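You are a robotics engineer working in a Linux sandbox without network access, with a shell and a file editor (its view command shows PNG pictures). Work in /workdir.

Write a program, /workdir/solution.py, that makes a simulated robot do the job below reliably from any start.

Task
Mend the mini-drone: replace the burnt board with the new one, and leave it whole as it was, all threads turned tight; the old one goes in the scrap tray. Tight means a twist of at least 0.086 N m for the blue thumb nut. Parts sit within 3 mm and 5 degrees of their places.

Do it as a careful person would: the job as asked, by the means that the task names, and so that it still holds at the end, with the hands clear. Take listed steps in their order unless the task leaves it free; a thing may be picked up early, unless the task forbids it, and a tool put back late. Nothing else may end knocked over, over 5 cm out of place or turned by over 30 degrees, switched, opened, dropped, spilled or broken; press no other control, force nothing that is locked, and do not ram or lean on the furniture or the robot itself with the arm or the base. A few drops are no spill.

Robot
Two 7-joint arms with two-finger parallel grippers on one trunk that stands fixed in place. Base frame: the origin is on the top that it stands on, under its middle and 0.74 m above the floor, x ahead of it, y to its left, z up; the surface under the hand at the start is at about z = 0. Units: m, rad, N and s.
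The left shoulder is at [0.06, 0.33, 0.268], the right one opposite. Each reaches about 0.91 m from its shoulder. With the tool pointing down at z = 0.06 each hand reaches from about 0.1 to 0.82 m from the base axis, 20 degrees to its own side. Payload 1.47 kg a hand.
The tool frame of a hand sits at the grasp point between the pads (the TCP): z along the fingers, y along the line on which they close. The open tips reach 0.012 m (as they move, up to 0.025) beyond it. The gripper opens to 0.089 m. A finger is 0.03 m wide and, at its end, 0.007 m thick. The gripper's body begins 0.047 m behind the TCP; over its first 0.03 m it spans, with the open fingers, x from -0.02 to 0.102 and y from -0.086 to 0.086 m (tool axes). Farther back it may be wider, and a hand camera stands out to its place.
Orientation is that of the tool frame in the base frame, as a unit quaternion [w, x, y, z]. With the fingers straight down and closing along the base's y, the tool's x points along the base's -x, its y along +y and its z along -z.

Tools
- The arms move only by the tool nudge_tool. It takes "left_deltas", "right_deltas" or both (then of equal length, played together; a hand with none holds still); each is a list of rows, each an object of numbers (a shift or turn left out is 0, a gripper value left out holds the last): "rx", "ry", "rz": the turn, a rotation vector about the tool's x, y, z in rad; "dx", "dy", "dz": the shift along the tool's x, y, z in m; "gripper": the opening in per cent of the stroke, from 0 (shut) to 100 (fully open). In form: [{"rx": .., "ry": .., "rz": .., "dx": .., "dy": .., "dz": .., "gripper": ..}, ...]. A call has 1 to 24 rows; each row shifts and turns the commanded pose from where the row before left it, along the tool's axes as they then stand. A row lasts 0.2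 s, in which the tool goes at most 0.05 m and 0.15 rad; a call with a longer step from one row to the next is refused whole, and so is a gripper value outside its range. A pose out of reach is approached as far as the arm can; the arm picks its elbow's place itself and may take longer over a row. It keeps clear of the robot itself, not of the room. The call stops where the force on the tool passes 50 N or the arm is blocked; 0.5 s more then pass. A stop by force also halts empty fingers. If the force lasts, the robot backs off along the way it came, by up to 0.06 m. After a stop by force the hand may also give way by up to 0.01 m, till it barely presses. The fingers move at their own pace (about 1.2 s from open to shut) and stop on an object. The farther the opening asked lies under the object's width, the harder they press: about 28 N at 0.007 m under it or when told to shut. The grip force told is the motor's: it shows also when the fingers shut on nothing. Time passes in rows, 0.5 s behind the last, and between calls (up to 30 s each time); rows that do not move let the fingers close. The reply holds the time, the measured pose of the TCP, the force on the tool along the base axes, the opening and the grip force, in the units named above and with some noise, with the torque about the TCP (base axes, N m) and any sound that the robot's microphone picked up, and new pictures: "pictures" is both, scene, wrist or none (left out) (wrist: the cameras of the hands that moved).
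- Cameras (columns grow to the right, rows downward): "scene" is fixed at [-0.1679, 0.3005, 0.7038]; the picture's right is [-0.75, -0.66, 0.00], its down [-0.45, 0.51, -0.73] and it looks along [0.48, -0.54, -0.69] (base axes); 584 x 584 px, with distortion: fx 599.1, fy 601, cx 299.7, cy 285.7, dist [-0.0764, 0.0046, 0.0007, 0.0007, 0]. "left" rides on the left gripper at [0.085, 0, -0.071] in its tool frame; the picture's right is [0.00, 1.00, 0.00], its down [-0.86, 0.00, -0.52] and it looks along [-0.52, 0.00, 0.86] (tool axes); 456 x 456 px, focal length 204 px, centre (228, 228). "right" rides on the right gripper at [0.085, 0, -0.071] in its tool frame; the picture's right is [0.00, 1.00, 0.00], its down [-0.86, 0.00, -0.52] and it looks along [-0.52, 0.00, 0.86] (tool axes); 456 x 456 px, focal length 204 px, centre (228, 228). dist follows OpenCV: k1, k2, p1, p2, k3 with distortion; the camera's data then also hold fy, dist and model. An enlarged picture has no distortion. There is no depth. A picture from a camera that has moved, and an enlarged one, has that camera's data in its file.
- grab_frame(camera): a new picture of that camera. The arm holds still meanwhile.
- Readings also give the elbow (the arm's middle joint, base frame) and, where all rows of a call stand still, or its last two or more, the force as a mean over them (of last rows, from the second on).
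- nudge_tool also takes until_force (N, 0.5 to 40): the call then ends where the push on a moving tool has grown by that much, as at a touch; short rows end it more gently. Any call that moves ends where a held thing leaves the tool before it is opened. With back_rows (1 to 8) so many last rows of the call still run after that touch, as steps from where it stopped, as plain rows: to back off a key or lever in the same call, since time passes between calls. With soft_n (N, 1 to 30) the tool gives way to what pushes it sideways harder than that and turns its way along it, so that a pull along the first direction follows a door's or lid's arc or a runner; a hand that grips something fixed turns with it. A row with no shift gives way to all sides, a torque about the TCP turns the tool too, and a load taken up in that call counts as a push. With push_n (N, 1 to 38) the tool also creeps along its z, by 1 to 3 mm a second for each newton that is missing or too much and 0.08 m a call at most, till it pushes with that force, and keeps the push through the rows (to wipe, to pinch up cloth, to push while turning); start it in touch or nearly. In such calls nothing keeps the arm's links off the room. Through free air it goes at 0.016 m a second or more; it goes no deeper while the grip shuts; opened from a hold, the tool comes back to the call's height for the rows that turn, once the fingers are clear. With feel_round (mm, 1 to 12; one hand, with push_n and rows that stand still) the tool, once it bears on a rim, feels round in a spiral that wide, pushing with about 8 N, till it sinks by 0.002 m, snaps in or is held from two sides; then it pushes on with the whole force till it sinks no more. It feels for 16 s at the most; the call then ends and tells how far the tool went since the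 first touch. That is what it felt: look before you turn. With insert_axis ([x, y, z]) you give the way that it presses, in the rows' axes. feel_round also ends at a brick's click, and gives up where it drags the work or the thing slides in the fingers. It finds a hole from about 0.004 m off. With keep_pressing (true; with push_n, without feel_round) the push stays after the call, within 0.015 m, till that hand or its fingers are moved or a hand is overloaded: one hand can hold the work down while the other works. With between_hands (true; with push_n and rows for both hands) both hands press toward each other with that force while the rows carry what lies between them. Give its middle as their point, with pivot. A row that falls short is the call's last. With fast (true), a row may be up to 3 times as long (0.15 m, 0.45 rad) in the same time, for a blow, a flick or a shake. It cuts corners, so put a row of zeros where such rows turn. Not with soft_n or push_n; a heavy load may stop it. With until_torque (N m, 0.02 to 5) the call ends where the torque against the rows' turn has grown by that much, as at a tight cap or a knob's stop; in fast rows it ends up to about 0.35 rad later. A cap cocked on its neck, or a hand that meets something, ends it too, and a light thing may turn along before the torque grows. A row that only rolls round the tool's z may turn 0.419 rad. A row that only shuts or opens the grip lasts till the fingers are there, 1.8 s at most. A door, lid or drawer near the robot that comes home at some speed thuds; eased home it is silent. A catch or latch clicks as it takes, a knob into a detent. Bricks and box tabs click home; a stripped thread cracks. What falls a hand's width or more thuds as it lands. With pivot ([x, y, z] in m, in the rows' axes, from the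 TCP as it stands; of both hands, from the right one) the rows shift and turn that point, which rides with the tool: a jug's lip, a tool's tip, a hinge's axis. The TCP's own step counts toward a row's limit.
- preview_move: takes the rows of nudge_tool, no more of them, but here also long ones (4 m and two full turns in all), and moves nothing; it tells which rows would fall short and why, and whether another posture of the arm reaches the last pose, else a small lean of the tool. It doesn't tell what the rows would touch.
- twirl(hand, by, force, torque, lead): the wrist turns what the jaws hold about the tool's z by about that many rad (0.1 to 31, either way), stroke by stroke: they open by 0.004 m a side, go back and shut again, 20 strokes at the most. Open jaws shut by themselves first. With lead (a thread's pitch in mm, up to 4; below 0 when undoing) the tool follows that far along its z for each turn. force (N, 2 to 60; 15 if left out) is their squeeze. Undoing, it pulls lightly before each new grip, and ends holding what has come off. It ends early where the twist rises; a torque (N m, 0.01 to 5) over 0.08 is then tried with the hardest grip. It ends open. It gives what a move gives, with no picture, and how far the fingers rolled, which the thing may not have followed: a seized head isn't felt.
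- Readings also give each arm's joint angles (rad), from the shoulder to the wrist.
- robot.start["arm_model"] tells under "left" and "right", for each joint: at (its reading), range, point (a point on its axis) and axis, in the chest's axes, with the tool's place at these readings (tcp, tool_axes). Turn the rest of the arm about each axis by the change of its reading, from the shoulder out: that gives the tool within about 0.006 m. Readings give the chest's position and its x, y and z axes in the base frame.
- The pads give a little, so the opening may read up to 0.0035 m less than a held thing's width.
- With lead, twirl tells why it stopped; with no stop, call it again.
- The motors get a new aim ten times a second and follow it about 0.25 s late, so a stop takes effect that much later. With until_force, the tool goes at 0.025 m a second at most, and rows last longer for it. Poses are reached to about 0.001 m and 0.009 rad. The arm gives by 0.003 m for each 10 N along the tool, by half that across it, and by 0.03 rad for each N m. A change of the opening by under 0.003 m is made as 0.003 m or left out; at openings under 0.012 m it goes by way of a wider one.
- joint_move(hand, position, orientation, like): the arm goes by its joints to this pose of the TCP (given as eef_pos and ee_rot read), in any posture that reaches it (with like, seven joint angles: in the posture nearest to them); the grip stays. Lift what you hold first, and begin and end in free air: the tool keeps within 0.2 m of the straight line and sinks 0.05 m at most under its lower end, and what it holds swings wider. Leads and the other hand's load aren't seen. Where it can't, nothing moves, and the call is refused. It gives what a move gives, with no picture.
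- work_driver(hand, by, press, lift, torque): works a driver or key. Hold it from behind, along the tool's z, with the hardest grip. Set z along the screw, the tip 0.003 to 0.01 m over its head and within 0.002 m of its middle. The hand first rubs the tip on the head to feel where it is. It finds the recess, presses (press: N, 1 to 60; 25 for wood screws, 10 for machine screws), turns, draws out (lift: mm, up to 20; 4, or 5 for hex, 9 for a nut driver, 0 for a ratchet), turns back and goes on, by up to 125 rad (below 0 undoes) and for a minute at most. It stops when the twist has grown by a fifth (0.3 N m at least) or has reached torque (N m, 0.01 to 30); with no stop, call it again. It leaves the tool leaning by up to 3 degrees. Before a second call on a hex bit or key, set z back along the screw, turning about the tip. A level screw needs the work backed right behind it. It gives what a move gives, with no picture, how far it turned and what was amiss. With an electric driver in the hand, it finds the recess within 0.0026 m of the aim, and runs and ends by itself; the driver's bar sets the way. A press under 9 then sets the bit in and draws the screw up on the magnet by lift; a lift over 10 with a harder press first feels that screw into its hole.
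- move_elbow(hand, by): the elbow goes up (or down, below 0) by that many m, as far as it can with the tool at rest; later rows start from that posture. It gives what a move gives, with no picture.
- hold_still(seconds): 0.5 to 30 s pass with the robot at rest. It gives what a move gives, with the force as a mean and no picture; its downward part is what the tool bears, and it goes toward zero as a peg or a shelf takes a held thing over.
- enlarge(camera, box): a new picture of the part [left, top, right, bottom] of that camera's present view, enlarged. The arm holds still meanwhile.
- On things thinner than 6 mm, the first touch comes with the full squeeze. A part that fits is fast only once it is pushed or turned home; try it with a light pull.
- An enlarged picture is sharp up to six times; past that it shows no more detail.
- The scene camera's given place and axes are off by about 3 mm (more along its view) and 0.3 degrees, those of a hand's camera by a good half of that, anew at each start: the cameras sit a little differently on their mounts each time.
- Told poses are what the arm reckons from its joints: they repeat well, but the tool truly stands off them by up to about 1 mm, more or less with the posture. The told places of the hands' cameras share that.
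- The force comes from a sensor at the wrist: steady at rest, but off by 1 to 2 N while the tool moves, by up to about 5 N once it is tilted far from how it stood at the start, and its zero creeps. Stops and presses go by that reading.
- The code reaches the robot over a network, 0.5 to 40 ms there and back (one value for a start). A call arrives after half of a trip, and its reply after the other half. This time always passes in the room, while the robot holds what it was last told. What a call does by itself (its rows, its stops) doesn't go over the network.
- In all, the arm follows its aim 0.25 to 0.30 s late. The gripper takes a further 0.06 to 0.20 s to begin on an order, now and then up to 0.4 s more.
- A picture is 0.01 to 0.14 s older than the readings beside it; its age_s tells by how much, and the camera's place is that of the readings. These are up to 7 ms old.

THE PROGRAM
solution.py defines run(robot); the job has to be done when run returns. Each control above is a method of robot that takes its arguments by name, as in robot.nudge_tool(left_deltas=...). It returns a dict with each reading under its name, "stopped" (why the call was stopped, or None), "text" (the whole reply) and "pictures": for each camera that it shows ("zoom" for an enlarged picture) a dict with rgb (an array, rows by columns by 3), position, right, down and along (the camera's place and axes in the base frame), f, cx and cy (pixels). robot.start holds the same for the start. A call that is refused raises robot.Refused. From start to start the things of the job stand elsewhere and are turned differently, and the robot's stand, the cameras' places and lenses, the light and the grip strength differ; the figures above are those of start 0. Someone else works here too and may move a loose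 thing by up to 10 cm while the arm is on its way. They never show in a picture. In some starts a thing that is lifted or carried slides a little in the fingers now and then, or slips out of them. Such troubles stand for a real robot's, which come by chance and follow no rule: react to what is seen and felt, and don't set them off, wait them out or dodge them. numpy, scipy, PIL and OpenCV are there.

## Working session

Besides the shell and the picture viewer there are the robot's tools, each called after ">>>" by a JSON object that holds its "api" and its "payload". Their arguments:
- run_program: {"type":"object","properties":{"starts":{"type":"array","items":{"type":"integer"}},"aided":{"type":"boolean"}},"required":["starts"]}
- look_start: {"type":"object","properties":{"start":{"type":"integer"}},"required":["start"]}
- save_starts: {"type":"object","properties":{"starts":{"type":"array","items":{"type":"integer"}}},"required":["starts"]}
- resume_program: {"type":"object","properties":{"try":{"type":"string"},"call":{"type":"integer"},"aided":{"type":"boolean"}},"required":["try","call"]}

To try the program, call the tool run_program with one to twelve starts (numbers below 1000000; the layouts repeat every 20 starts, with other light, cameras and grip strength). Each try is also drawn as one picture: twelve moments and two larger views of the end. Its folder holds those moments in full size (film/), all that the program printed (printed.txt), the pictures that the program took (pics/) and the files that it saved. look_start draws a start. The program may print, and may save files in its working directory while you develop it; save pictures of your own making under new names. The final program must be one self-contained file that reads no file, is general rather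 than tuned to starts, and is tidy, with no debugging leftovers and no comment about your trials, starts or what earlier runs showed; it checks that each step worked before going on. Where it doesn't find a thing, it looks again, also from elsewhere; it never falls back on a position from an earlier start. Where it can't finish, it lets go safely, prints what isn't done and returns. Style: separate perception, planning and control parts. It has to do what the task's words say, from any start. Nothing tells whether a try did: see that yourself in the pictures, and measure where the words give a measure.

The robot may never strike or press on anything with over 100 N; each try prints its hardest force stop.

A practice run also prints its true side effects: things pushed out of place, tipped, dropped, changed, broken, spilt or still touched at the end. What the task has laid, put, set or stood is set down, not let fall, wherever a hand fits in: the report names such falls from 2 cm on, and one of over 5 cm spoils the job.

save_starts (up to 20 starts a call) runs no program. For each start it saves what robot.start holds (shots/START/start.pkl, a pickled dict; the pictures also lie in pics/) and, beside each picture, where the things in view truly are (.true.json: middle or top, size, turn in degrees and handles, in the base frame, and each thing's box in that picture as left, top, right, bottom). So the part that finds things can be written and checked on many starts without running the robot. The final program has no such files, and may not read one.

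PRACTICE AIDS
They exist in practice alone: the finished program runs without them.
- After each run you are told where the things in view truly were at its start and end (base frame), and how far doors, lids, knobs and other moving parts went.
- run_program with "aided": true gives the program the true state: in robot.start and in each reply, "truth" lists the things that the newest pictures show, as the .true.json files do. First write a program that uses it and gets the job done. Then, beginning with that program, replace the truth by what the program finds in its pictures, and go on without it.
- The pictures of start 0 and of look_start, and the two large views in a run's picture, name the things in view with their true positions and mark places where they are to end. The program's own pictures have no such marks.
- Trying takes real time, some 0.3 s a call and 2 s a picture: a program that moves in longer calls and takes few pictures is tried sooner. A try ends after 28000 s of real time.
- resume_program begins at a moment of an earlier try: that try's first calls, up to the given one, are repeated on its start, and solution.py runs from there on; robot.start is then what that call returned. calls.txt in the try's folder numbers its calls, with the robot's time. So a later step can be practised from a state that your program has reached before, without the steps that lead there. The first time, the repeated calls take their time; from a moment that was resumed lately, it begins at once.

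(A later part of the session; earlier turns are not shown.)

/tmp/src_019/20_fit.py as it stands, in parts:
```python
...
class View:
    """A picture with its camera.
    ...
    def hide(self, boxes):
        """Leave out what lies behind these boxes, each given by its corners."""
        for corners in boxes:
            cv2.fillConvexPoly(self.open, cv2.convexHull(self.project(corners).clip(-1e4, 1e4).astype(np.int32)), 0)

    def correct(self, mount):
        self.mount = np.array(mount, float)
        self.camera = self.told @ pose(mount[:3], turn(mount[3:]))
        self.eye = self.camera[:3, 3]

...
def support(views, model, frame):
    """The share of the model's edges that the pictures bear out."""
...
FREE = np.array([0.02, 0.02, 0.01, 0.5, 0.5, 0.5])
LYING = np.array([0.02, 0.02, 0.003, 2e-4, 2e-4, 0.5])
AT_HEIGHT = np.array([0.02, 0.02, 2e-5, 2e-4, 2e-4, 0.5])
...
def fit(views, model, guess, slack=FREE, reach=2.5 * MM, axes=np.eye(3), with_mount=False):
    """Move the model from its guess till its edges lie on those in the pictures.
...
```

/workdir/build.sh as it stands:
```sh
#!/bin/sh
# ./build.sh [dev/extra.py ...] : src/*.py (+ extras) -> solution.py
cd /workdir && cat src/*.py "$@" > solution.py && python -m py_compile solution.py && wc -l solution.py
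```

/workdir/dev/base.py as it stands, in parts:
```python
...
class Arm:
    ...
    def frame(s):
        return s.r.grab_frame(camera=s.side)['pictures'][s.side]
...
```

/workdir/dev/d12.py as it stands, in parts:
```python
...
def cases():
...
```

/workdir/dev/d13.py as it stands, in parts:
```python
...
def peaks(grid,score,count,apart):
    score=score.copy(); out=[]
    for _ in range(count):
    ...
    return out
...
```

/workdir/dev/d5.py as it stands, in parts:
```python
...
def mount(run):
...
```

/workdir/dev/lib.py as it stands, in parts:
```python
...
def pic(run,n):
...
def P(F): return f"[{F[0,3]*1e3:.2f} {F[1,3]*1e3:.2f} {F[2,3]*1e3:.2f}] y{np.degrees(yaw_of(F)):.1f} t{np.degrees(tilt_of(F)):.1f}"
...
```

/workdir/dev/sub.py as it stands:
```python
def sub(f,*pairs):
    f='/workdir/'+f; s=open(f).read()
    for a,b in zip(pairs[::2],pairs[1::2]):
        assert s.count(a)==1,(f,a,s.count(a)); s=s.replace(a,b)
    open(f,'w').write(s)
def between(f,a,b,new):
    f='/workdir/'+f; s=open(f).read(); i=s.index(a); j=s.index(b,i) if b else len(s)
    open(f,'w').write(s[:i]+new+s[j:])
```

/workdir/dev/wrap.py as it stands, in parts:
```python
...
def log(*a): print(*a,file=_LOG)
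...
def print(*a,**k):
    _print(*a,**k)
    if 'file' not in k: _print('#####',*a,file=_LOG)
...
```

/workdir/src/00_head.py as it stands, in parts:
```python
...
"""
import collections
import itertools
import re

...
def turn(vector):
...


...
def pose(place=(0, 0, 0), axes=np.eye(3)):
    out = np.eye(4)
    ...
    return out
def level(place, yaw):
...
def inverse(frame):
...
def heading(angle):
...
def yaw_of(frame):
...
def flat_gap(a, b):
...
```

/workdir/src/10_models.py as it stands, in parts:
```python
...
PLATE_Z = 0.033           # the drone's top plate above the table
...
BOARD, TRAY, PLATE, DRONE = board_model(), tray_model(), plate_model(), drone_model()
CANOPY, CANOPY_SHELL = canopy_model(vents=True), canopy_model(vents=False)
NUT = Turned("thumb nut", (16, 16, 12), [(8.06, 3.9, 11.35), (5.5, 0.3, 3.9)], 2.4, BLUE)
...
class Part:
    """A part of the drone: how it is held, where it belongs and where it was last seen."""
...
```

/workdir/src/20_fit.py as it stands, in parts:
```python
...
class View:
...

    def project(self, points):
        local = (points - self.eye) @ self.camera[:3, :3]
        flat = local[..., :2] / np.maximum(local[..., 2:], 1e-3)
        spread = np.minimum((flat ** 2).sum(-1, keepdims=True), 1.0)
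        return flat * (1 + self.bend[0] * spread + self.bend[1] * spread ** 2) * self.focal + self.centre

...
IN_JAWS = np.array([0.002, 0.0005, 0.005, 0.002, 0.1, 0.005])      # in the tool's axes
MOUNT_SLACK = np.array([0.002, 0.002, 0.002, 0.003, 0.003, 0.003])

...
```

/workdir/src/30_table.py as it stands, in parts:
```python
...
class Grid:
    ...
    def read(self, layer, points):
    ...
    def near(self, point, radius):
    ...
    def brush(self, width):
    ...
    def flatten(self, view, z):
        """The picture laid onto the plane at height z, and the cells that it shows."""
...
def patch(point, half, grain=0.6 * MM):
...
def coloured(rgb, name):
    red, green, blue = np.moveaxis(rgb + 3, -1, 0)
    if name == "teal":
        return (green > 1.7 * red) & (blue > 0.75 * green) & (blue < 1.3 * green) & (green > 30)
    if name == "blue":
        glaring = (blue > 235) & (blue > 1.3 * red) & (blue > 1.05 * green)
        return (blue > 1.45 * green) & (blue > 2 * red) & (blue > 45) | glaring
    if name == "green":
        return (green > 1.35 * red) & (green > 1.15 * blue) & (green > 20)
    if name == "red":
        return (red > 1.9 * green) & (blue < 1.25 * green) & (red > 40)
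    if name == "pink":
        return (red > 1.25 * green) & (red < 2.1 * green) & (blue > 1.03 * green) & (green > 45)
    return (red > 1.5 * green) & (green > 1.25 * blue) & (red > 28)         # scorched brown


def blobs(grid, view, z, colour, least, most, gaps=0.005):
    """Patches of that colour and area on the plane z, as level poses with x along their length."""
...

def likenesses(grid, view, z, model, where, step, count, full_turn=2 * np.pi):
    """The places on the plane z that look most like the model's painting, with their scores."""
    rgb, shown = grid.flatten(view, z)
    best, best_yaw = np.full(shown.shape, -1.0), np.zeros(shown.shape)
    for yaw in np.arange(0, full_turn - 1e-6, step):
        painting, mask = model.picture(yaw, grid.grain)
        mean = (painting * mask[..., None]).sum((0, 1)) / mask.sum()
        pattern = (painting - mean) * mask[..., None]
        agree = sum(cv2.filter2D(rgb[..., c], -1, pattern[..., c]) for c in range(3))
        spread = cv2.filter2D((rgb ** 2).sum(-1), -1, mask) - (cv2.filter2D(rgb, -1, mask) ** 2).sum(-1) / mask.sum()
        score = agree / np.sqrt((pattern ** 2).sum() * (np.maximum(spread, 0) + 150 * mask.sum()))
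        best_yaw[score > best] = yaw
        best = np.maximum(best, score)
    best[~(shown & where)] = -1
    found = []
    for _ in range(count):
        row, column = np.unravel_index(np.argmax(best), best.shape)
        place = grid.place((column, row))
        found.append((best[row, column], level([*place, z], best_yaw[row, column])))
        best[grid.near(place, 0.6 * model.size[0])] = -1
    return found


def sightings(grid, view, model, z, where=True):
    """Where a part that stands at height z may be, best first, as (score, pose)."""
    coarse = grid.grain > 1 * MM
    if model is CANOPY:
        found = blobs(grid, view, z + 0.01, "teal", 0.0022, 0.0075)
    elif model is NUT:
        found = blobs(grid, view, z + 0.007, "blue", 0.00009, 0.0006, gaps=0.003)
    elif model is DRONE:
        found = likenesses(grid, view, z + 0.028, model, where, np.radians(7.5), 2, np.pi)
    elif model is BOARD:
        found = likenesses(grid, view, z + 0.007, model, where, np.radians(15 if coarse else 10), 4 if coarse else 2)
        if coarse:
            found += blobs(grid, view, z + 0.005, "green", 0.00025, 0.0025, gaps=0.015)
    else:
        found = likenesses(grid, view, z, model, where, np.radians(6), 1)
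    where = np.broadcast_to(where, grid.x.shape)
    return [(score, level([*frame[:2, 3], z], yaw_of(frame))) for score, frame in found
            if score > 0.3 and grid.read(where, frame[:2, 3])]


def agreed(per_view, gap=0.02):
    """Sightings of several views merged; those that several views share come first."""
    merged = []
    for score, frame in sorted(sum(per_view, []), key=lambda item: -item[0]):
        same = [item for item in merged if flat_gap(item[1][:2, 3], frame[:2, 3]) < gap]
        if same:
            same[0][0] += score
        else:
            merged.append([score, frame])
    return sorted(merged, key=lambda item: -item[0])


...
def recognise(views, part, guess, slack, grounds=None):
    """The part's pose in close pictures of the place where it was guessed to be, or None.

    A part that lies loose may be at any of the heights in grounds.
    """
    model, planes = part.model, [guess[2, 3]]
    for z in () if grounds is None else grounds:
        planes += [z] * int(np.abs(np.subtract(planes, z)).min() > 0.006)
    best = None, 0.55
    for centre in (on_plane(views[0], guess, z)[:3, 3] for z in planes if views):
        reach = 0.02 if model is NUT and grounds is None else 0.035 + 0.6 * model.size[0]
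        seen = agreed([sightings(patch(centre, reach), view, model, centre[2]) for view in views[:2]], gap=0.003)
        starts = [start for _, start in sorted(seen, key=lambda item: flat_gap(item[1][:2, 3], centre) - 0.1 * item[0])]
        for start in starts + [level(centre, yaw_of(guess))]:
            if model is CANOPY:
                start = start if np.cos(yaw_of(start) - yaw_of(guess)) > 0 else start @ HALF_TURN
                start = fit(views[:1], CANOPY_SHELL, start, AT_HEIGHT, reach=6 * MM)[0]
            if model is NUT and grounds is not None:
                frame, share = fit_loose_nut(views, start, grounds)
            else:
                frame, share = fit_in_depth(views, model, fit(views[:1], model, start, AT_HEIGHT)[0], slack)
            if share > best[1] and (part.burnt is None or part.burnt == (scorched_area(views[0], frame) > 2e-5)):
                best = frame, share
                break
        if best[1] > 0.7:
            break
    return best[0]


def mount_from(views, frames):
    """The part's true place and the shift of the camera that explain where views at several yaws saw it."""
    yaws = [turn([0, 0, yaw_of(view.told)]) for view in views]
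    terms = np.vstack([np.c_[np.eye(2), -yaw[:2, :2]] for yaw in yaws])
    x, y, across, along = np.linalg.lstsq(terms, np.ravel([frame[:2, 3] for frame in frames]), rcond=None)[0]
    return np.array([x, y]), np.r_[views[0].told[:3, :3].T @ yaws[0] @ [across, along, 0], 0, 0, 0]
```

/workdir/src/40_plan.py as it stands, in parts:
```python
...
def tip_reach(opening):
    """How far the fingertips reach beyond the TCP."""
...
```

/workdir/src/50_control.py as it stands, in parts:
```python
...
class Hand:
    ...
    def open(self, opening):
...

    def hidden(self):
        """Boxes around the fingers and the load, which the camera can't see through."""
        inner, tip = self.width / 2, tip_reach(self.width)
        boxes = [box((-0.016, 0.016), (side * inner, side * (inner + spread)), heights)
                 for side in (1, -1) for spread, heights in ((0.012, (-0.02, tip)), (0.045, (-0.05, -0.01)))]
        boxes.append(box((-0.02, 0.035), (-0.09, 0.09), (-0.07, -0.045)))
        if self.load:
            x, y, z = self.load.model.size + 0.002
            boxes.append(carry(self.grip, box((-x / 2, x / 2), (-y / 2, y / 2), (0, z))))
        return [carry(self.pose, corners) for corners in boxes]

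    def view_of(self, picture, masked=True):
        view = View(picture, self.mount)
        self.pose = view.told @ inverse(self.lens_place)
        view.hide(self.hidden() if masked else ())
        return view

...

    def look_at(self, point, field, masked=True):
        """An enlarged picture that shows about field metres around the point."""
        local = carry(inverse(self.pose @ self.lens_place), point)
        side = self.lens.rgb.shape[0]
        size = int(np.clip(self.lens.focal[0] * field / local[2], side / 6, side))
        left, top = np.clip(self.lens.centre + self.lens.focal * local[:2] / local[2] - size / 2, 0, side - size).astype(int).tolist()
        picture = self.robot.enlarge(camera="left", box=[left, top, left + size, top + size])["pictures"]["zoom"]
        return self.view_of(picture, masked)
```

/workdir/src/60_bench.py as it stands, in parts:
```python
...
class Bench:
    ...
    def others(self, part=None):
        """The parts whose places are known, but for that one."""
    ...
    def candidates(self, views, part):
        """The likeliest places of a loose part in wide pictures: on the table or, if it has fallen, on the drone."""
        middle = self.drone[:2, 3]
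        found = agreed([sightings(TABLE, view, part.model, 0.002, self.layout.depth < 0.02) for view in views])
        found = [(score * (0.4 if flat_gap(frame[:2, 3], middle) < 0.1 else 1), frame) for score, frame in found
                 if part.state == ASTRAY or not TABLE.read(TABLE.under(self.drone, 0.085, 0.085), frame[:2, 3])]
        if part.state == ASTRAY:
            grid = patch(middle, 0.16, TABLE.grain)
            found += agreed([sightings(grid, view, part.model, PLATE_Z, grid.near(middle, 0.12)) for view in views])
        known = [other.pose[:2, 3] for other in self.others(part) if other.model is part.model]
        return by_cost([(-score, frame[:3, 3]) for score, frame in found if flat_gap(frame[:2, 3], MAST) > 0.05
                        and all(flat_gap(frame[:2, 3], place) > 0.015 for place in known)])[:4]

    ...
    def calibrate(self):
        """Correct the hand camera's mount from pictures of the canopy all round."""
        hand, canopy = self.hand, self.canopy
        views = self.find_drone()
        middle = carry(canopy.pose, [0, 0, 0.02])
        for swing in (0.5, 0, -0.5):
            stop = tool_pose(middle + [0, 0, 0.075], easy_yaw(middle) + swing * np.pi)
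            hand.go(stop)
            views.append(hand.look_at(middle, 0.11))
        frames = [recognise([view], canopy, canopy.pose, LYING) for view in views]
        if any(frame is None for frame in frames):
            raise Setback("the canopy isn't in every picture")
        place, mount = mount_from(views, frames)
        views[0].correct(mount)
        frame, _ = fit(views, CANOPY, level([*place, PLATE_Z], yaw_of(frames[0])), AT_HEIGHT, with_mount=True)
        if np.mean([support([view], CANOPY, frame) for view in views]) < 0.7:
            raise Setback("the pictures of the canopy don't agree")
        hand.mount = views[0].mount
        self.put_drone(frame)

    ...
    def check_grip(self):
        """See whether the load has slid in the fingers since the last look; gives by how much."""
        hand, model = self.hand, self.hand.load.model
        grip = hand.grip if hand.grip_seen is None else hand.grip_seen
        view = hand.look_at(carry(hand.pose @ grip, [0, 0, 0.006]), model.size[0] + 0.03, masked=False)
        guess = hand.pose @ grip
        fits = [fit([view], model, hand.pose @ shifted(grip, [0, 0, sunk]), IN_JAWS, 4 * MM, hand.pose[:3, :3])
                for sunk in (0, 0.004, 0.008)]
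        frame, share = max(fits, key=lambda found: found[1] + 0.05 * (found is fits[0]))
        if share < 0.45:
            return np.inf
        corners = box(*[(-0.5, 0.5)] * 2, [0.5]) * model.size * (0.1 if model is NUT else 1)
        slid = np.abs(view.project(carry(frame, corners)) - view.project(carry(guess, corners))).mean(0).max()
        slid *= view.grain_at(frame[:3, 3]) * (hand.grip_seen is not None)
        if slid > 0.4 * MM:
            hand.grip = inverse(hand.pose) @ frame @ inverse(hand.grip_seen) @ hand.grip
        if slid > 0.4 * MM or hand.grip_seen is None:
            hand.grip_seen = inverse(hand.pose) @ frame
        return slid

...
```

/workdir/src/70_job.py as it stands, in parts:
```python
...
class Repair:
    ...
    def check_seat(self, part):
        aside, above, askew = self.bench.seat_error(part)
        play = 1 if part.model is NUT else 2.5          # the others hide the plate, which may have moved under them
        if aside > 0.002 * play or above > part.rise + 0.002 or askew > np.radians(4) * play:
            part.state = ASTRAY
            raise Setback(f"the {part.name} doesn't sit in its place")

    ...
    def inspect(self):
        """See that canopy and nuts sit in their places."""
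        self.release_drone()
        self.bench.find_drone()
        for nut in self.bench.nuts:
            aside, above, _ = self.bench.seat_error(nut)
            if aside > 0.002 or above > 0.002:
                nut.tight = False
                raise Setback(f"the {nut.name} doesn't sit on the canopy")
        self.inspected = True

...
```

View /workdir/view/a.png

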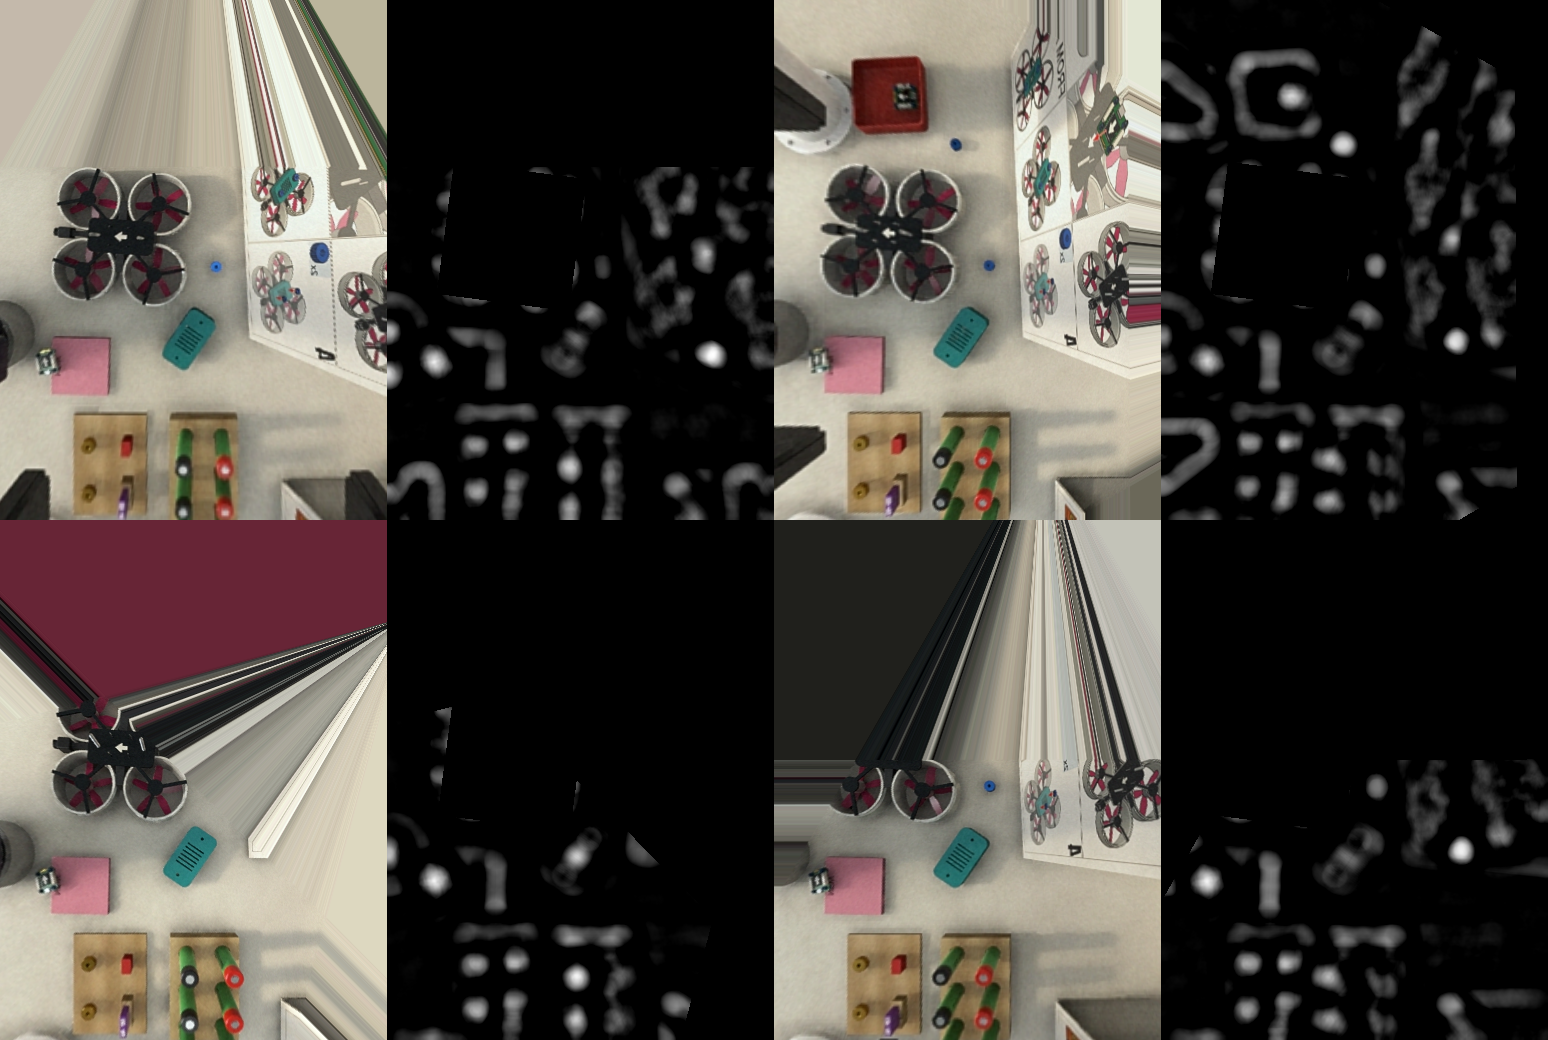

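```bash
cd /workdir; cat > dev/ed.py <<'EOF'
from sub import *
sub('src/00_head.py','import collections\n','import collections\nimport copy\n')
sub('src/20_fit.py','''    def project(self, points):
''','''    def seen_from(self, frame):
        """The same picture, with its camera given in that frame."""
        other = copy.copy(self)
        other.told = inverse(frame) @ self.told
        other.correct(self.mount)
        return other

    def project(self, points):
''')
sub('src/30_table.py','''    if name == "green":
        return (green > 1.35 * red) & (green > 1.15 * blue) & (green > 20)
''','')
sub('src/30_table.py','''def likenesses(grid, view, z, model, where, step, count, full_turn=2 * np.pi):
''','''def peaks(grid, z, scores, yaws, count, apart):
    """The best of the scores, no nearer to each other than apart, as (score, level pose)."""
    found = []
    for _ in range(count):
        row, column = np.unravel_index(np.argmax(scores), scores.shape)
        place = grid.place((column, row))
        found.append((scores[row, column], level([*place, z], yaws[row, column])))
        scores = np.where(grid.near(place, apart), -1, scores)
    return found


def busy_spots(grid, view, z, size, where, count):
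    """Places of that size on the plane z that are full of detail amid plain surroundings, whatever their colour."""
    rgb, shown = grid.flatten(view, z)
    light = np.log(rgb.mean(-1) + 15)
    detail = np.abs(cv2.GaussianBlur(light, (0, 0), 0.7) - cv2.GaussianBlur(light, (0, 0), 2.5))
    spot, whole = (grid.brush(times * size).astype(np.float32) for times in (1.1, 2.2))
    ring = whole - np.pad(spot, (len(whole) - len(spot)) // 2)
    inside, around = (cv2.filter2D(detail, -1, mask / mask.sum()) for mask in (spot, ring))
    scores = np.where(shown & where, (inside - around) / (inside + around + 0.05), -1)
    return peaks(grid, z, scores, np.zeros(scores.shape), count, 0.7 * size)


def likenesses(grid, view, z, model, where, step, count, full_turn=2 * np.pi):
''')
between('src/30_table.py','''    best[~(shown & where)] = -1
''','''def sightings(''','''    return peaks(grid, z, np.where(shown & where, best, -1), best_yaw, count, 0.6 * model.size[0])


''')
sub('src/30_table.py','''            found += blobs(grid, view, z + 0.005, "green", 0.00025, 0.0025, gaps=0.015)
''','''            found += busy_spots(grid, view, z + 0.005, model.size[0], where, 6)
''')
sub('src/30_table.py','''def agreed(per_view, gap=0.02):
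''','''def leaning_boards(view, centre):
    """The likeliest poses of a board that leans on something near that place."""
    found = []
    for lean, toward in itertools.product((0.35, 0.7), np.arange(8) * np.pi / 4):
        slope = pose(centre, turn(lean * heading(toward)))
        found += [(score, slope @ frame) for score, frame in sightings(patch((0, 0), 0.05), view.seen_from(slope), BOARD, 0.0)]
    yield from (frame for _, frame in sorted(found, key=lambda item: -item[0])[:4])


def agreed(per_view, gap=0.02):
''')
sub('src/30_table.py','''        for start in starts + [level(centre, yaw_of(guess))]:
''','''        leaning = leaning_boards(views[0], centre) if model is BOARD and grounds is not None else ()
        for start in itertools.chain(starts, [level(centre, yaw_of(guess))], leaning):
''')
sub('src/30_table.py','''    return np.array([x, y]), np.r_[views[0].told[:3, :3].T @ yaws[0] @ [across, along, 0], 0, 0, 0]
''','''    up = z - np.mean([frame[2, 3] for frame in frames])
    return np.array([x, y, z]), np.r_[views[0].told[:3, :3].T @ yaws[0] @ [across, along, up], 0, 0, 0]
''','''def mount_from(views, frames):
    """The part's true place and the shift of the camera that explain where views at several yaws saw it."""
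''','''def mount_from(views, frames, z):
    """The true place of a part at height z, and the shift of the camera, from where views at several yaws saw it."""
''')
sub('src/60_bench.py','''        place, mount = mount_from(views, frames)
''','''        place, mount = mount_from(views, frames, PLATE_Z)
''','level([*place, PLATE_Z], yaw_of(frames[0]))','level(place, yaw_of(frames[0]))',
'''for other in self.others(part) if other.model is part.model]
''','''for other in self.others(part) if other.model in (part.model, NUT)]
''')
sub('src/20_fit.py','MOUNT_SLACK = np.array([0.002, 0.002, 0.002,','MOUNT_SLACK = np.array([0.002, 0.002, 0.004,')
sub('src/50_control.py','''    def hidden(self):
        """Boxes around the fingers and the load, which the camera can't see through."""
        inner, tip = self.width / 2, tip_reach(self.width)
''','''    def hidden(self, with_load):
        """Boxes around the fingers and the load, which the camera can't see through."""
        inner, tip = self.width / 2 - 0.0007, tip_reach(self.width)
''','''        if self.load:
            x, y, z = self.load.model.size + 0.002
''','''        if self.load and with_load:
            x, y, z = self.load.model.size + 0.002
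''','''    def view_of(self, picture, masked=True):
''','''    def view_of(self, picture, past_load=True):
''','view.hide(self.hidden() if masked else ())','view.hide(self.hidden(past_load))',
'def look_at(self, point, field, masked=True):','def look_at(self, point, field, past_load=True):',
'return self.view_of(picture, masked)','return self.view_of(picture, past_load)')
sub('src/60_bench.py','masked=False','past_load=False','''        if share < 0.45:
            return np.inf
''','''        if share < (0.35 if model is NUT else 0.45):
            return np.inf
''')
EOF
cd dev && python ed.py; cd ..
cat > dev/d14.py <<'EOF'
exec(open('dev/d5.py').read().split("if __name__")[0])
import time
for f in sorted(glob.glob('runs/025_start*/log.txt'))+sorted(glob.glob('runs/021_start*/log.txt')):
    run=f.split('/')[1]; L=open(f).read().split('\n'); i=[i for i,l in enumerate(L) if 'fit canopy 5' in l][0]
    vs=[View(pic(run,n)) for n in [int(l.split()[0]) for l in L[:i] if re.match(r'\d+ enlarge',l)][-5:]]
    g=[l for l in L[:i] if 'fit canopy 2' in l][-1]; m=re.search(r' to \[(.*?)\] y(\S+)',g); G=level([*(np.array(m.group(1).split(),float)*1e-3)[:2],PLATE_Z],np.radians(float(m.group(2))))
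    part=Part('c',CANOPY); frames=[recognise([v],part,G,LYING) for v in vs]
    place,mt=mount_from(vs,frames,PLATE_Z); vs[0].correct(mt)
    F,q=fit(vs,CANOPY,level(place,yaw_of(frames[0])),AT_HEIGHT,with_mount=True)
    print(run,P(F),round(q,2),mt[:3]*1e3,vs[0].mount*1e3,'was',mount(run)*1e3)
EOF
python dev/d14.py | cut -c1-200
```

```text
025_start20 [204.95 -111.94 33.00] y-168.5 t0.0 0.9 [-0.89  1.78 -0.14] [-1.22  1.18 -0.27 -3.62  0.55  0.1 ] was [-1.22  1.17 -0.28 -3.68  0.53  0.12]
025_start21 [185.91 -178.45 33.00] y177.7 t0.0 0.85 [ 0.41 -1.01  3.03] [ 0.31 -1.08  3.09 -0.39  1.15 -2.42] was [ 0.32 -1.07  3.07 -0.34  1.05 -2.51]
025_start22 [353.71 -104.71 33.00] y-172.4 t0.0 0.9 [-0.47 -1.08  5.56] [ 0.34 -0.92  5.79  0.83 -3.79  5.58] was [ 0.33 -0.91  5.78  0.83 -3.73  5.59]
025_start23 [237.33 -117.31 33.00] y179.4 t0.0 0.9 [-2.22  0.81 -0.17] [-2.09  0.9  -0.06  0.67 -0.25 -3.3 ] was [-2.09  0.91 -0.07  0.69 -0.25 -3.29]
025_start24 [189.23 -147.23 33.00] y-179.8 t0.0 0.96 [-1.76  1.28  3.38] [-1.28  0.75  3.3  -2.92 -3.03  3.2 ] was [-1.31  0.76  3.3  -2.88 -2.9   3.24]
025_start25 [212.06 -161.98 33.00] y172.5 t0.0 0.96 [-2.15 -0.99 -1.66] [-1.41  0.4  -1.17  0.88 -5.2  -5.64] was [-1.4   0.4  -1.17  0.92 -5.24 -5.67]
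025_start26 [236.69 -102.23 33.00] y-179.3 t0.0 0.84 [ 0.99  2.24 -1.  ] [ 0.94  1.89 -0.72 -1.52 -0.16 -1.1 ] was [ 0.94  1.89 -0.72 -1.53 -0.18 -1.19]
025_start27 [267.69 -113.38 33.00] y169.1 t0.0 0.94 [-1.64  1.81  0.99] [-1.93  1.03  0.97 -4.37  2.25 -4.48] was [-1.92  1.02  0.96 -4.42  2.21 -4.52]
025_start28 [289.77 -127.21 33.00] y177.5 t0.0 0.86 [ 0.72 -0.33 -1.58] [ 0.74 -1.59 -1.63 -6.77  0.09 -1.39] was [ 0.72 -1.61 -1.62 -6.87  0.2  -1.3 ]
025_start29 [207.74 -162.43 33.00] y-170.3 t0.0 0.86 [-1.27 -0.29 -2.76] [-0.7  -0.99 -2.76 -3.81 -3.15  2.93] was [-0.7  -0.99 -2.75 -3.82 -3.17  2.93]
025_start30 [244.86 -124.43 33.00] y-173.4 t0.0 0.95 [-0.43 -0.79 -8.37] [-0.85 -1.41 -8.24 -3.17  2.46  0.77] was [-0.97 -1.85 -8.33 -5.23  2.92  3.76]
025_start31 [267.99 -115.36 33.00] y172.1 t0.0 0.87 [ 1.88 -1.6   0.17] [ 0.58 -1.31  0.84 -0.78  0.8   4.2 ] was [ 0.6  -1.3   0.83 -0.74  0.69  4.31]
021_start0 [204.49 -112.23 33.00] y-168.5 t0.0 0.86 [-0.73  1.5   0.07] [-0.6   1.18  0.1  -1.66 -0.49 -2.  ] was [-0.63  1.19  0.09 -1.62 -0.34 -1.85]
021_start1 [185.68 -178.54 33.00] y177.4 t0.0 0.93 [1.9  1.19 1.09] [1.76 1.28 1.47 0.85 0.45 4.23] was [1.76 1.28 1.47 0.84 0.42 4.21]
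021_start10 [244.63 -125.49 33.00] y-173.6 t0.0 0.94 [ 1.1   0.08 -1.29] [ 1.64 -0.18 -1.07 -1.05 -2.66 -2.18] was [ 1.64 -0.17 -1.07 -1.03 -2.69 -2.19]
021_start12 [230.11 -119.96 33.00] y171.7 t0.0 0.96 [ 0.93  0.89 -1.37] [ 0.65  1.04 -1.36  0.71  1.75 -0.09] was [ 0.65  1.05 -1.35  0.75  1.74 -0.07]
021_start14 [290.17 -127.40 33.00] y179.9 t0.0 0.89 [ 1.56 -0.91  0.57] [ 1.12 -1.09  0.59 -0.91  2.74 -0.69] was [ 1.11 -1.09  0.59 -0.9   2.8  -0.66]
021_start16 [241.42 -117.78 33.00] y-176.1 t0.0 0.93 [ 0.19 -0.29  1.22] [ 0.68 -0.41  1.28 -0.54 -2.71 -1.85] was [ 0.69 -0.4   1.27 -0.51 -2.75 -1.86]
021_start17 [189.87 -127.37 33.00] y-175.6 t0.0 0.89 [-1.13 -0.54  0.57] [-0.91 -0.09  0.67  2.58 -1.55  3.94] was [-0.92 -0.1   0.67  2.57 -1.5   3.98]
021_start18 [282.17 -117.97 33.00] y172.5 t0.0 0.97 [-0.87  1.46 -2.96] [-0.19  1.64 -2.85  0.93 -4.04  1.62] was [-0.19  1.64 -2.84  0.95 -4.01  1.64]
021_start2 [352.98 -104.23 33.00] y-172.5 t0.0 0.84 [-0.33 -2.33 -2.16] [ 0.28 -1.64 -1.52  3.65 -2.57 -4.49] was [ 0.3  -1.63 -1.51  3.74 -2.67 -4.5 ]
021_start3 [237.48 -116.39 33.00] y179.3 t0.0 0.92 [ 0.79 -1.36 -1.2 ] [ 0.08 -1.7  -1.03 -1.5   4.17 -2.02] was [ 0.09 -1.7  -1.03 -1.51  4.11 -2.04]
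021_start4 [189.19 -147.07 33.00] y-179.8 t0.0 0.92 [ 1.07  0.39 -1.45] [ 0.17  0.13 -1.18 -1.51  5.58 -1.04] was [ 0.16  0.14 -1.17 -1.47  5.64 -1.13]
021_start9 [207.87 -161.84 33.00] y-170.1 t0.0 0.87 [ 1.38 -0.54 -0.58] [ 0.8   0.05 -0.37  3.52  2.43 -2.1 ] was [ 0.8   0.04 -0.36  3.5   2.4  -2.2 ]
```

```bash
cd /workdir; cat dev/d6.py | head -30; cat > dev/d15.py <<'EOF'
exec(open('dev/d5.py').read().split("if __name__")[0])
import time
from multiprocessing import Pool
def pairs(run,a,b):
    L=open(f'runs/{run}/log.txt').read().split('\n')
    try:
        i=[i for i,l in enumerate(L) if a in l][0]; j=[j for j,l in enumerate(L) if j>i and b in l][0]
    except IndexError: return []
    ns=[int(l.split()[0]) for l in L[i:j] if re.match(r'\d+ enlarge',l)]
    return [(x,y) for x,y in zip(ns,ns[1:]) if y-x==2]
def job(a):
    run,ns,p,gr=a; cv2.setNumThreads(1)
    vs=[View(pic(run,n),mount(run)) for n in ns]
    c=vs[0].eye+vs[0].camera[:3,:3]@[*((228-vs[0].centre)/vs[0].focal),1]*1; s=c-vs[0].eye; c=vs[0].eye+s*(gr[0]+0.0065-vs[0].eye[2])/s[2]
    if flat_gap(c,p)>0.04: return None
    t=time.process_time(); F=recognise(vs,Part('b',BOARD,burnt=False),level([*c[:2],gr[0]+0.002],0),FREE,np.array(gr))
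    return f"{run} {ns} {P(F) if F is not None else None} {support(vs,BOARD,F) if F is not None else 0:.2f} cpu {time.process_time()-t:.1f}"
if __name__=='__main__':
    jobs=[]; seen=set()
    for run,ns,p,D in pickle.load(open('dev/cases.pkl','rb')):
        if run in seen or int(run.split('start')[1])%20 not in (1,4,9,11): continue
        seen.add(run); jobs+=[(run,x,p,[0,0.008]) for x in pairs(run,'done: scrap','held_as')]
    jobs+=[('024_start3',x,np.array([.296,-.082]),[0,.03,.033]) for x in pairs('024_start3','DROP [297',"isn't in view")]
    for r in Pool(4).map(job,jobs):
        if r: print(r)
EOF
nproc; python dev/d15.py
```

```text
exec(open('dev/d5.py').read().split("if __name__")[0])
import time
ims=[]
for run,ns,g in (('022_start2',(95,97),(.217,-.193)),('022_start2',(111,113),(.217,-.193))):
    vs=[View(pic(run,n),mount(run)) for n in ns]; t=time.time()
    F=recognise(vs,Part('n',NUT),level([*g,.002],0),FREE,np.array([0.])); print(F is not None and P(F),F is not None and support(vs,NUT,F),time.time()-t)
    ims+=[overlay(v,NUT,F) if F is not None else v.rgb for v in vs]
show(ims)
2
020_start11 (203, 205) [140.87 111.00 7.05] y32.1 t19.3 0.91 cpu 1.0
020_start9 (205, 207) [250.09 -0.51 6.94] y115.4 t20.0 0.61 cpu 1.5
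021_start1 (215, 217) [266.21 23.48 6.64] y53.1 t15.0 0.84 cpu 1.1
021_start4 (229, 231) [75.44 38.94 6.73] y-105.2 t19.0 0.87 cpu 1.1
021_start9 (206, 208) [250.36 -0.47 7.75] y114.9 t21.8 0.91 cpu 1.1
025_start21 (212, 214) [265.36 23.75 4.50] y53.2 t14.0 0.94 cpu 1.0
025_start24 (282, 284) [76.27 39.60 8.04] y-105.2 t19.0 0.72 cpu 8.8
025_start24 (305, 307) [77.24 39.14 9.02] y-105.3 t18.9 0.75 cpu 8.9
025_start29 (209, 211) [250.33 -0.95 7.39] y114.6 t22.1 0.92 cpu 1.1
025_start31 (208, 210) [139.90 111.23 6.07] y32.0 t19.3 0.90 cpu 1.0
024_start3 (253, 255) [294.46 -78.46 29.65] y-41.3 t50.9 0.91 cpu 19.3
024_start3 (263, 265) [294.80 -78.36 31.04] y-41.5 t51.3 0.85 cpu 18.6
024_start3 (289, 291) [294.74 -78.39 30.64] y-41.4 t51.0 0.83 cpu 17.5
```

```bash
cd /workdir; cat > dev/audit.py <<'EOF'
import re,sys,glob,numpy as np,collections
np.set_printoptions(precision=2,suppress=True,linewidth=190)
S=collections.defaultdict(list)
for pat in sys.argv[1:]:
  for f in sorted(glob.glob(f'runs/{pat}_start*/log.txt')):
    run=f.split('/')[1]; L=[l for l in open(f).read().split('\n') if 'truth' not in l]
    nxt=[None]*len(L); cur=None
    for i in range(len(L)-1,-1,-1):
        if L[i].startswith('#####'): cur=L[i][6:].replace('done: ','').split(':')[0].replace('first ','').replace('second ','')
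        nxt[i]=cur
    i=0
    while i<len(L):
        l=L[i]; s=l.strip()
        if s.startswith('fit'):
            j=i
            while j<len(L) and L[j].strip().startswith('fit'): j+=1
            grp=[x.split() for x in L[i:j]]; after=L[j].strip().split()[0] if j<len(L) and L[j].strip() else ''
            def share(x):
                m=re.search(r't[\d.]+ ([\d.]+) ?(\[.*)?$',' '.join(x)); return float(m.group(1))
            name=grp[0][1]; nv=lambda x:int(x[3] if x[1]=='thumb' else x[2])
            top=max(nv(x) for x in grp if x[1]==name)
            best=max(share(x) for x in grp if x[1]==name and nv(x)==top)
            kind='grip' if after=='check_grip' else 'confirm' if len(grp)==1 and name!='tray' else 'find'
            S[(kind,name,top)].append((best,run,i))
            i=j; continue
        if s.startswith('seat_error'):
            v=np.array(s[s.index('[')+1:s.index(']')].split(),float)
            for k,n in enumerate(('aside','above','askew')): S[('seat '+n,nxt[i])].append((round(float(v[k]),2),run,i))
        if s.startswith('lower'): S[('lower',nxt[i])].append((float(s.split()[1]),run,i))
        if s.startswith('pull'):
            h=[x for x in L[:i] if ' hold_' in x][-2]; F=eval(re.search(r'F (\[.*?\])',h).group(1))[2]; S[('pull',)].append((round(float(s.split()[1])-F,2),run,i))
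        if s.startswith('check_grip'):
            S[('slid',)].append((float(s.split('(')[1].split(',')[0]),run,i))
        i+=1
for k in sorted(S,key=str):
    v=sorted(S[k]); a=np.array([x[0] for x in v])
    print(k,len(a),'low',[(x[0],x[1][1:3]+'/'+x[1][9:]) for x in v[:4]],'med',np.median(a).round(2),'high',[x[0] for x in v[-4:]])
EOF
python dev/audit.py 021 025 | cut -c1-230
```

```text
('confirm', 'board', 1) 56 low [(0.68, '21/4'), (0.69, '21/10'), (0.69, '21/18'), (0.69, '25/26')] med 0.88 high [0.97, 0.97, 0.97, 0.98]
('confirm', 'canopy', 1) 49 low [(0.72, '25/21'), (0.75, '21/2'), (0.75, '25/26'), (0.79, '21/0')] med 0.98 high [1.0, 1.0, 1.0, 1.0]
('confirm', 'thumb', 1) 165 low [(0.75, '21/18'), (0.79, '25/20'), (0.81, '21/1'), (0.81, '21/1')] med 0.93 high [0.99, 0.99, 0.99, 1.0]
('find', 'board', 1) 24 low [(0.87, '21/4'), (0.89, '25/25'), (0.9, '21/9'), (0.9, '25/21')] med 0.94 high [0.98, 0.98, 0.99, 0.99]
('find', 'board', 2) 121 low [(0.0, '25/25'), (0.08, '21/4'), (0.09, '21/4'), (0.09, '25/24')] med 0.84 high [0.94, 0.94, 0.95, 0.95]
('find', 'canopy', 1) 55 low [(0.81, '21/0'), (0.81, '21/17'), (0.81, '25/21'), (0.82, '25/29')] med 0.97 high [0.99, 0.99, 0.99, 1.0]
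('find', 'canopy', 2) 197 low [(0.0, '25/31'), (0.59, '25/28'), (0.62, '25/28'), (0.65, '25/29')] med 0.87 high [1.0, 1.0, 1.0, 1.0]
('find', 'canopy', 5) 27 low [(0.41, '25/30'), (0.41, '25/30'), (0.41, '25/30'), (0.84, '21/2')] med 0.89 high [0.96, 0.96, 0.96, 0.97]
('find', 'plate', 1) 25 low [(0.87, '21/3'), (0.87, '25/23'), (0.91, '21/4'), (0.91, '25/25')] med 0.99 high [1.0, 1.0, 1.0, 1.0]
('find', 'thumb', 2) 169 low [(0.0, '21/18'), (0.0, '21/3'), (0.0, '25/27'), (0.0, '25/29')] med 0.76 high [0.85, 0.86, 0.86, 0.87]
('find', 'tray', 1) 24 low [(0.53, '25/21'), (0.53, '25/25'), (0.65, '21/14'), (0.69, '25/30')] med 0.92 high [1.0, 1.0, 1.0, 1.0]
('find', 'tray', 2) 24 low [(0.54, '25/24'), (0.68, '25/20'), (0.68, '25/21'), (0.72, '21/16')] med 0.78 high [0.84, 0.84, 0.85, 0.86]
('grip', 'board', 1) 139 low [(0.24, '25/24'), (0.25, '25/24'), (0.25, '25/24'), (0.26, '21/4')] med 0.67 high [0.81, 0.81, 0.83, 0.84]
('grip', 'canopy', 1) 120 low [(0.5, '25/25'), (0.58, '25/25'), (0.67, '21/9'), (0.67, '25/28')] med 0.88 high [0.95, 0.96, 0.96, 0.97]
('grip', 'thumb', 1) 307 low [(0.4, '21/3'), (0.4, '25/22'), (0.42, '25/23'), (0.42, '25/23')] med 0.51 high [0.62, 0.62, 0.63, 0.68]
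('lower', 'put on the canopy') 24 low [(-0.3, '21/2'), (-0.1, '21/0'), (-0.1, '21/17'), (-0.1, '21/4')] med 0.2 high [0.6, 2.8, 25.4, 25.5]
('lower', 'put on the new board') 29 low [(-0.7, '21/0'), (-0.64, '25/21'), (-0.3, '25/25'), (-0.3, '25/29')] med 0.3 high [2.57, 4.07, 4.21, 4.54]
('lower', 'put on the nut') 67 low [(-1.5, '25/23'), (-1.3, '25/20'), (-0.4, '21/18'), (-0.3, '25/20')] med 0.2 high [2.7, 2.8, 2.9, 3.1]
('lower', 'scrap the burnt board') 24 low [(-0.3, '21/2'), (-0.2, '21/1'), (-0.2, '21/12'), (-0.2, '21/16')] med 0.0 high [0.3, 0.4, 0.4, 3.4]
('lower', 'take off the canopy') 24 low [(-0.2, '25/24'), (-0.1, '25/30'), (0.0, '21/0'), (0.0, '21/12')] med 0.3 high [0.5, 0.6, 0.6, 1.0]
('lower', 'take off the nut') 48 low [(-2.5, '25/26'), (-0.7, '21/16'), (-0.7, '21/18'), (-0.6, '21/10')] med -0.3 high [-0.1, 0.1, 0.1, 0.11]
('pull',) 48 low [(-0.49, '21/17'), (-0.4, '21/17'), (-0.35, '25/20'), (-0.34, '25/23')] med -0.11 high [0.04, 0.07, 0.08, 0.12]
('seat above', 'inspect the drone') 48 low [(-1.58, '25/28'), (-1.3, '21/4'), (-1.27, '25/20'), (-1.19, '25/25')] med 0.0 high [0.61, 0.64, 0.74, 1.31]
('seat above', 'put on the canopy') 24 low [(-0.25, '21/16'), (-0.25, '25/23'), (-0.22, '21/2'), (-0.12, '21/12')] med 0.16 high [0.35, 0.37, 0.42, 0.44]
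('seat above', 'put on the new board') 24 low [(-0.3, '21/2'), (-0.27, '25/24'), (-0.2, '25/21'), (-0.19, '21/0')] med 0.3 high [0.91, 1.18, 1.22, 1.67]
('seat above', 'put on the nut') 48 low [(2.07, '25/29'), (3.08, '21/12'), (3.25, '25/27'), (3.28, '21/4')] med 3.98 high [4.66, 4.73, 4.9, 5.67]
('seat aside', 'inspect the drone') 48 low [(0.01, '25/21'), (0.09, '25/28'), (0.11, '21/18'), (0.12, '21/1')] med 0.41 high [0.64, 0.74, 0.78, 0.8]
('seat aside', 'put on the canopy') 24 low [(0.12, '21/3'), (0.23, '21/2'), (0.26, '21/17'), (0.28, '21/4')] med 0.62 high [1.05, 1.09, 1.2, 1.84]
('seat aside', 'put on the new board') 24 low [(0.1, '25/31'), (0.19, '25/26'), (0.22, '21/18'), (0.26, '21/0')] med 0.6 high [0.95, 0.99, 1.28, 1.32]
('seat aside', 'put on the nut') 48 low [(0.12, '21/0'), (0.12, '21/10'), (0.17, '25/28'), (0.19, '21/10')] med 0.38 high [0.64, 0.72, 0.84, 1.07]
('seat askew', 'inspect the drone') 48 low [(0.0, '21/0'), (0.0, '21/0'), (0.0, '21/1'), (0.0, '21/1')] med 0.0 high [0.0, 0.0, 0.0, 0.0]
('seat askew', 'put on the canopy') 24 low [(0.0, '21/4'), (0.0, '25/20'), (0.03, '21/17'), (0.09, '21/12')] med 0.14 high [0.29, 0.29, 0.31, 0.54]
('seat askew', 'put on the new board') 24 low [(0.0, '25/29'), (0.01, '25/28'), (0.02, '25/27'), (0.03, '21/0')] med 0.1 high [0.29, 0.33, 0.37, 0.47]
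('seat askew', 'put on the nut') 48 low [(0.0, '21/0'), (0.0, '21/0'), (0.0, '21/1'), (0.0, '21/1')] med 0.0 high [0.0, 0.0, 0.0, 0.0]
('slid',) 566 low [(0.0, '21/0'), (0.0, '21/0'), (0.0, '21/0'), (0.0, '21/0')] med 0.05 high [inf, inf, inf, inf]
```

```bash
cd /workdir; cat > dev/ed.py <<'EOF'
from sub import *
sub('src/70_job.py','above > part.rise + 0.002 or','above > part.rise + 0.0025 or','if aside > 0.002 or above > 0.002:','if aside > 0.002 or above > 0.0025:')
EOF
cd dev && python ed.py; cd ..; ./build.sh dev/wrap.py; python -m pyflakes solution.py 2>&1 | head -5
```

```text
1926 solution.py
python3.13: No module named pyflakes
```

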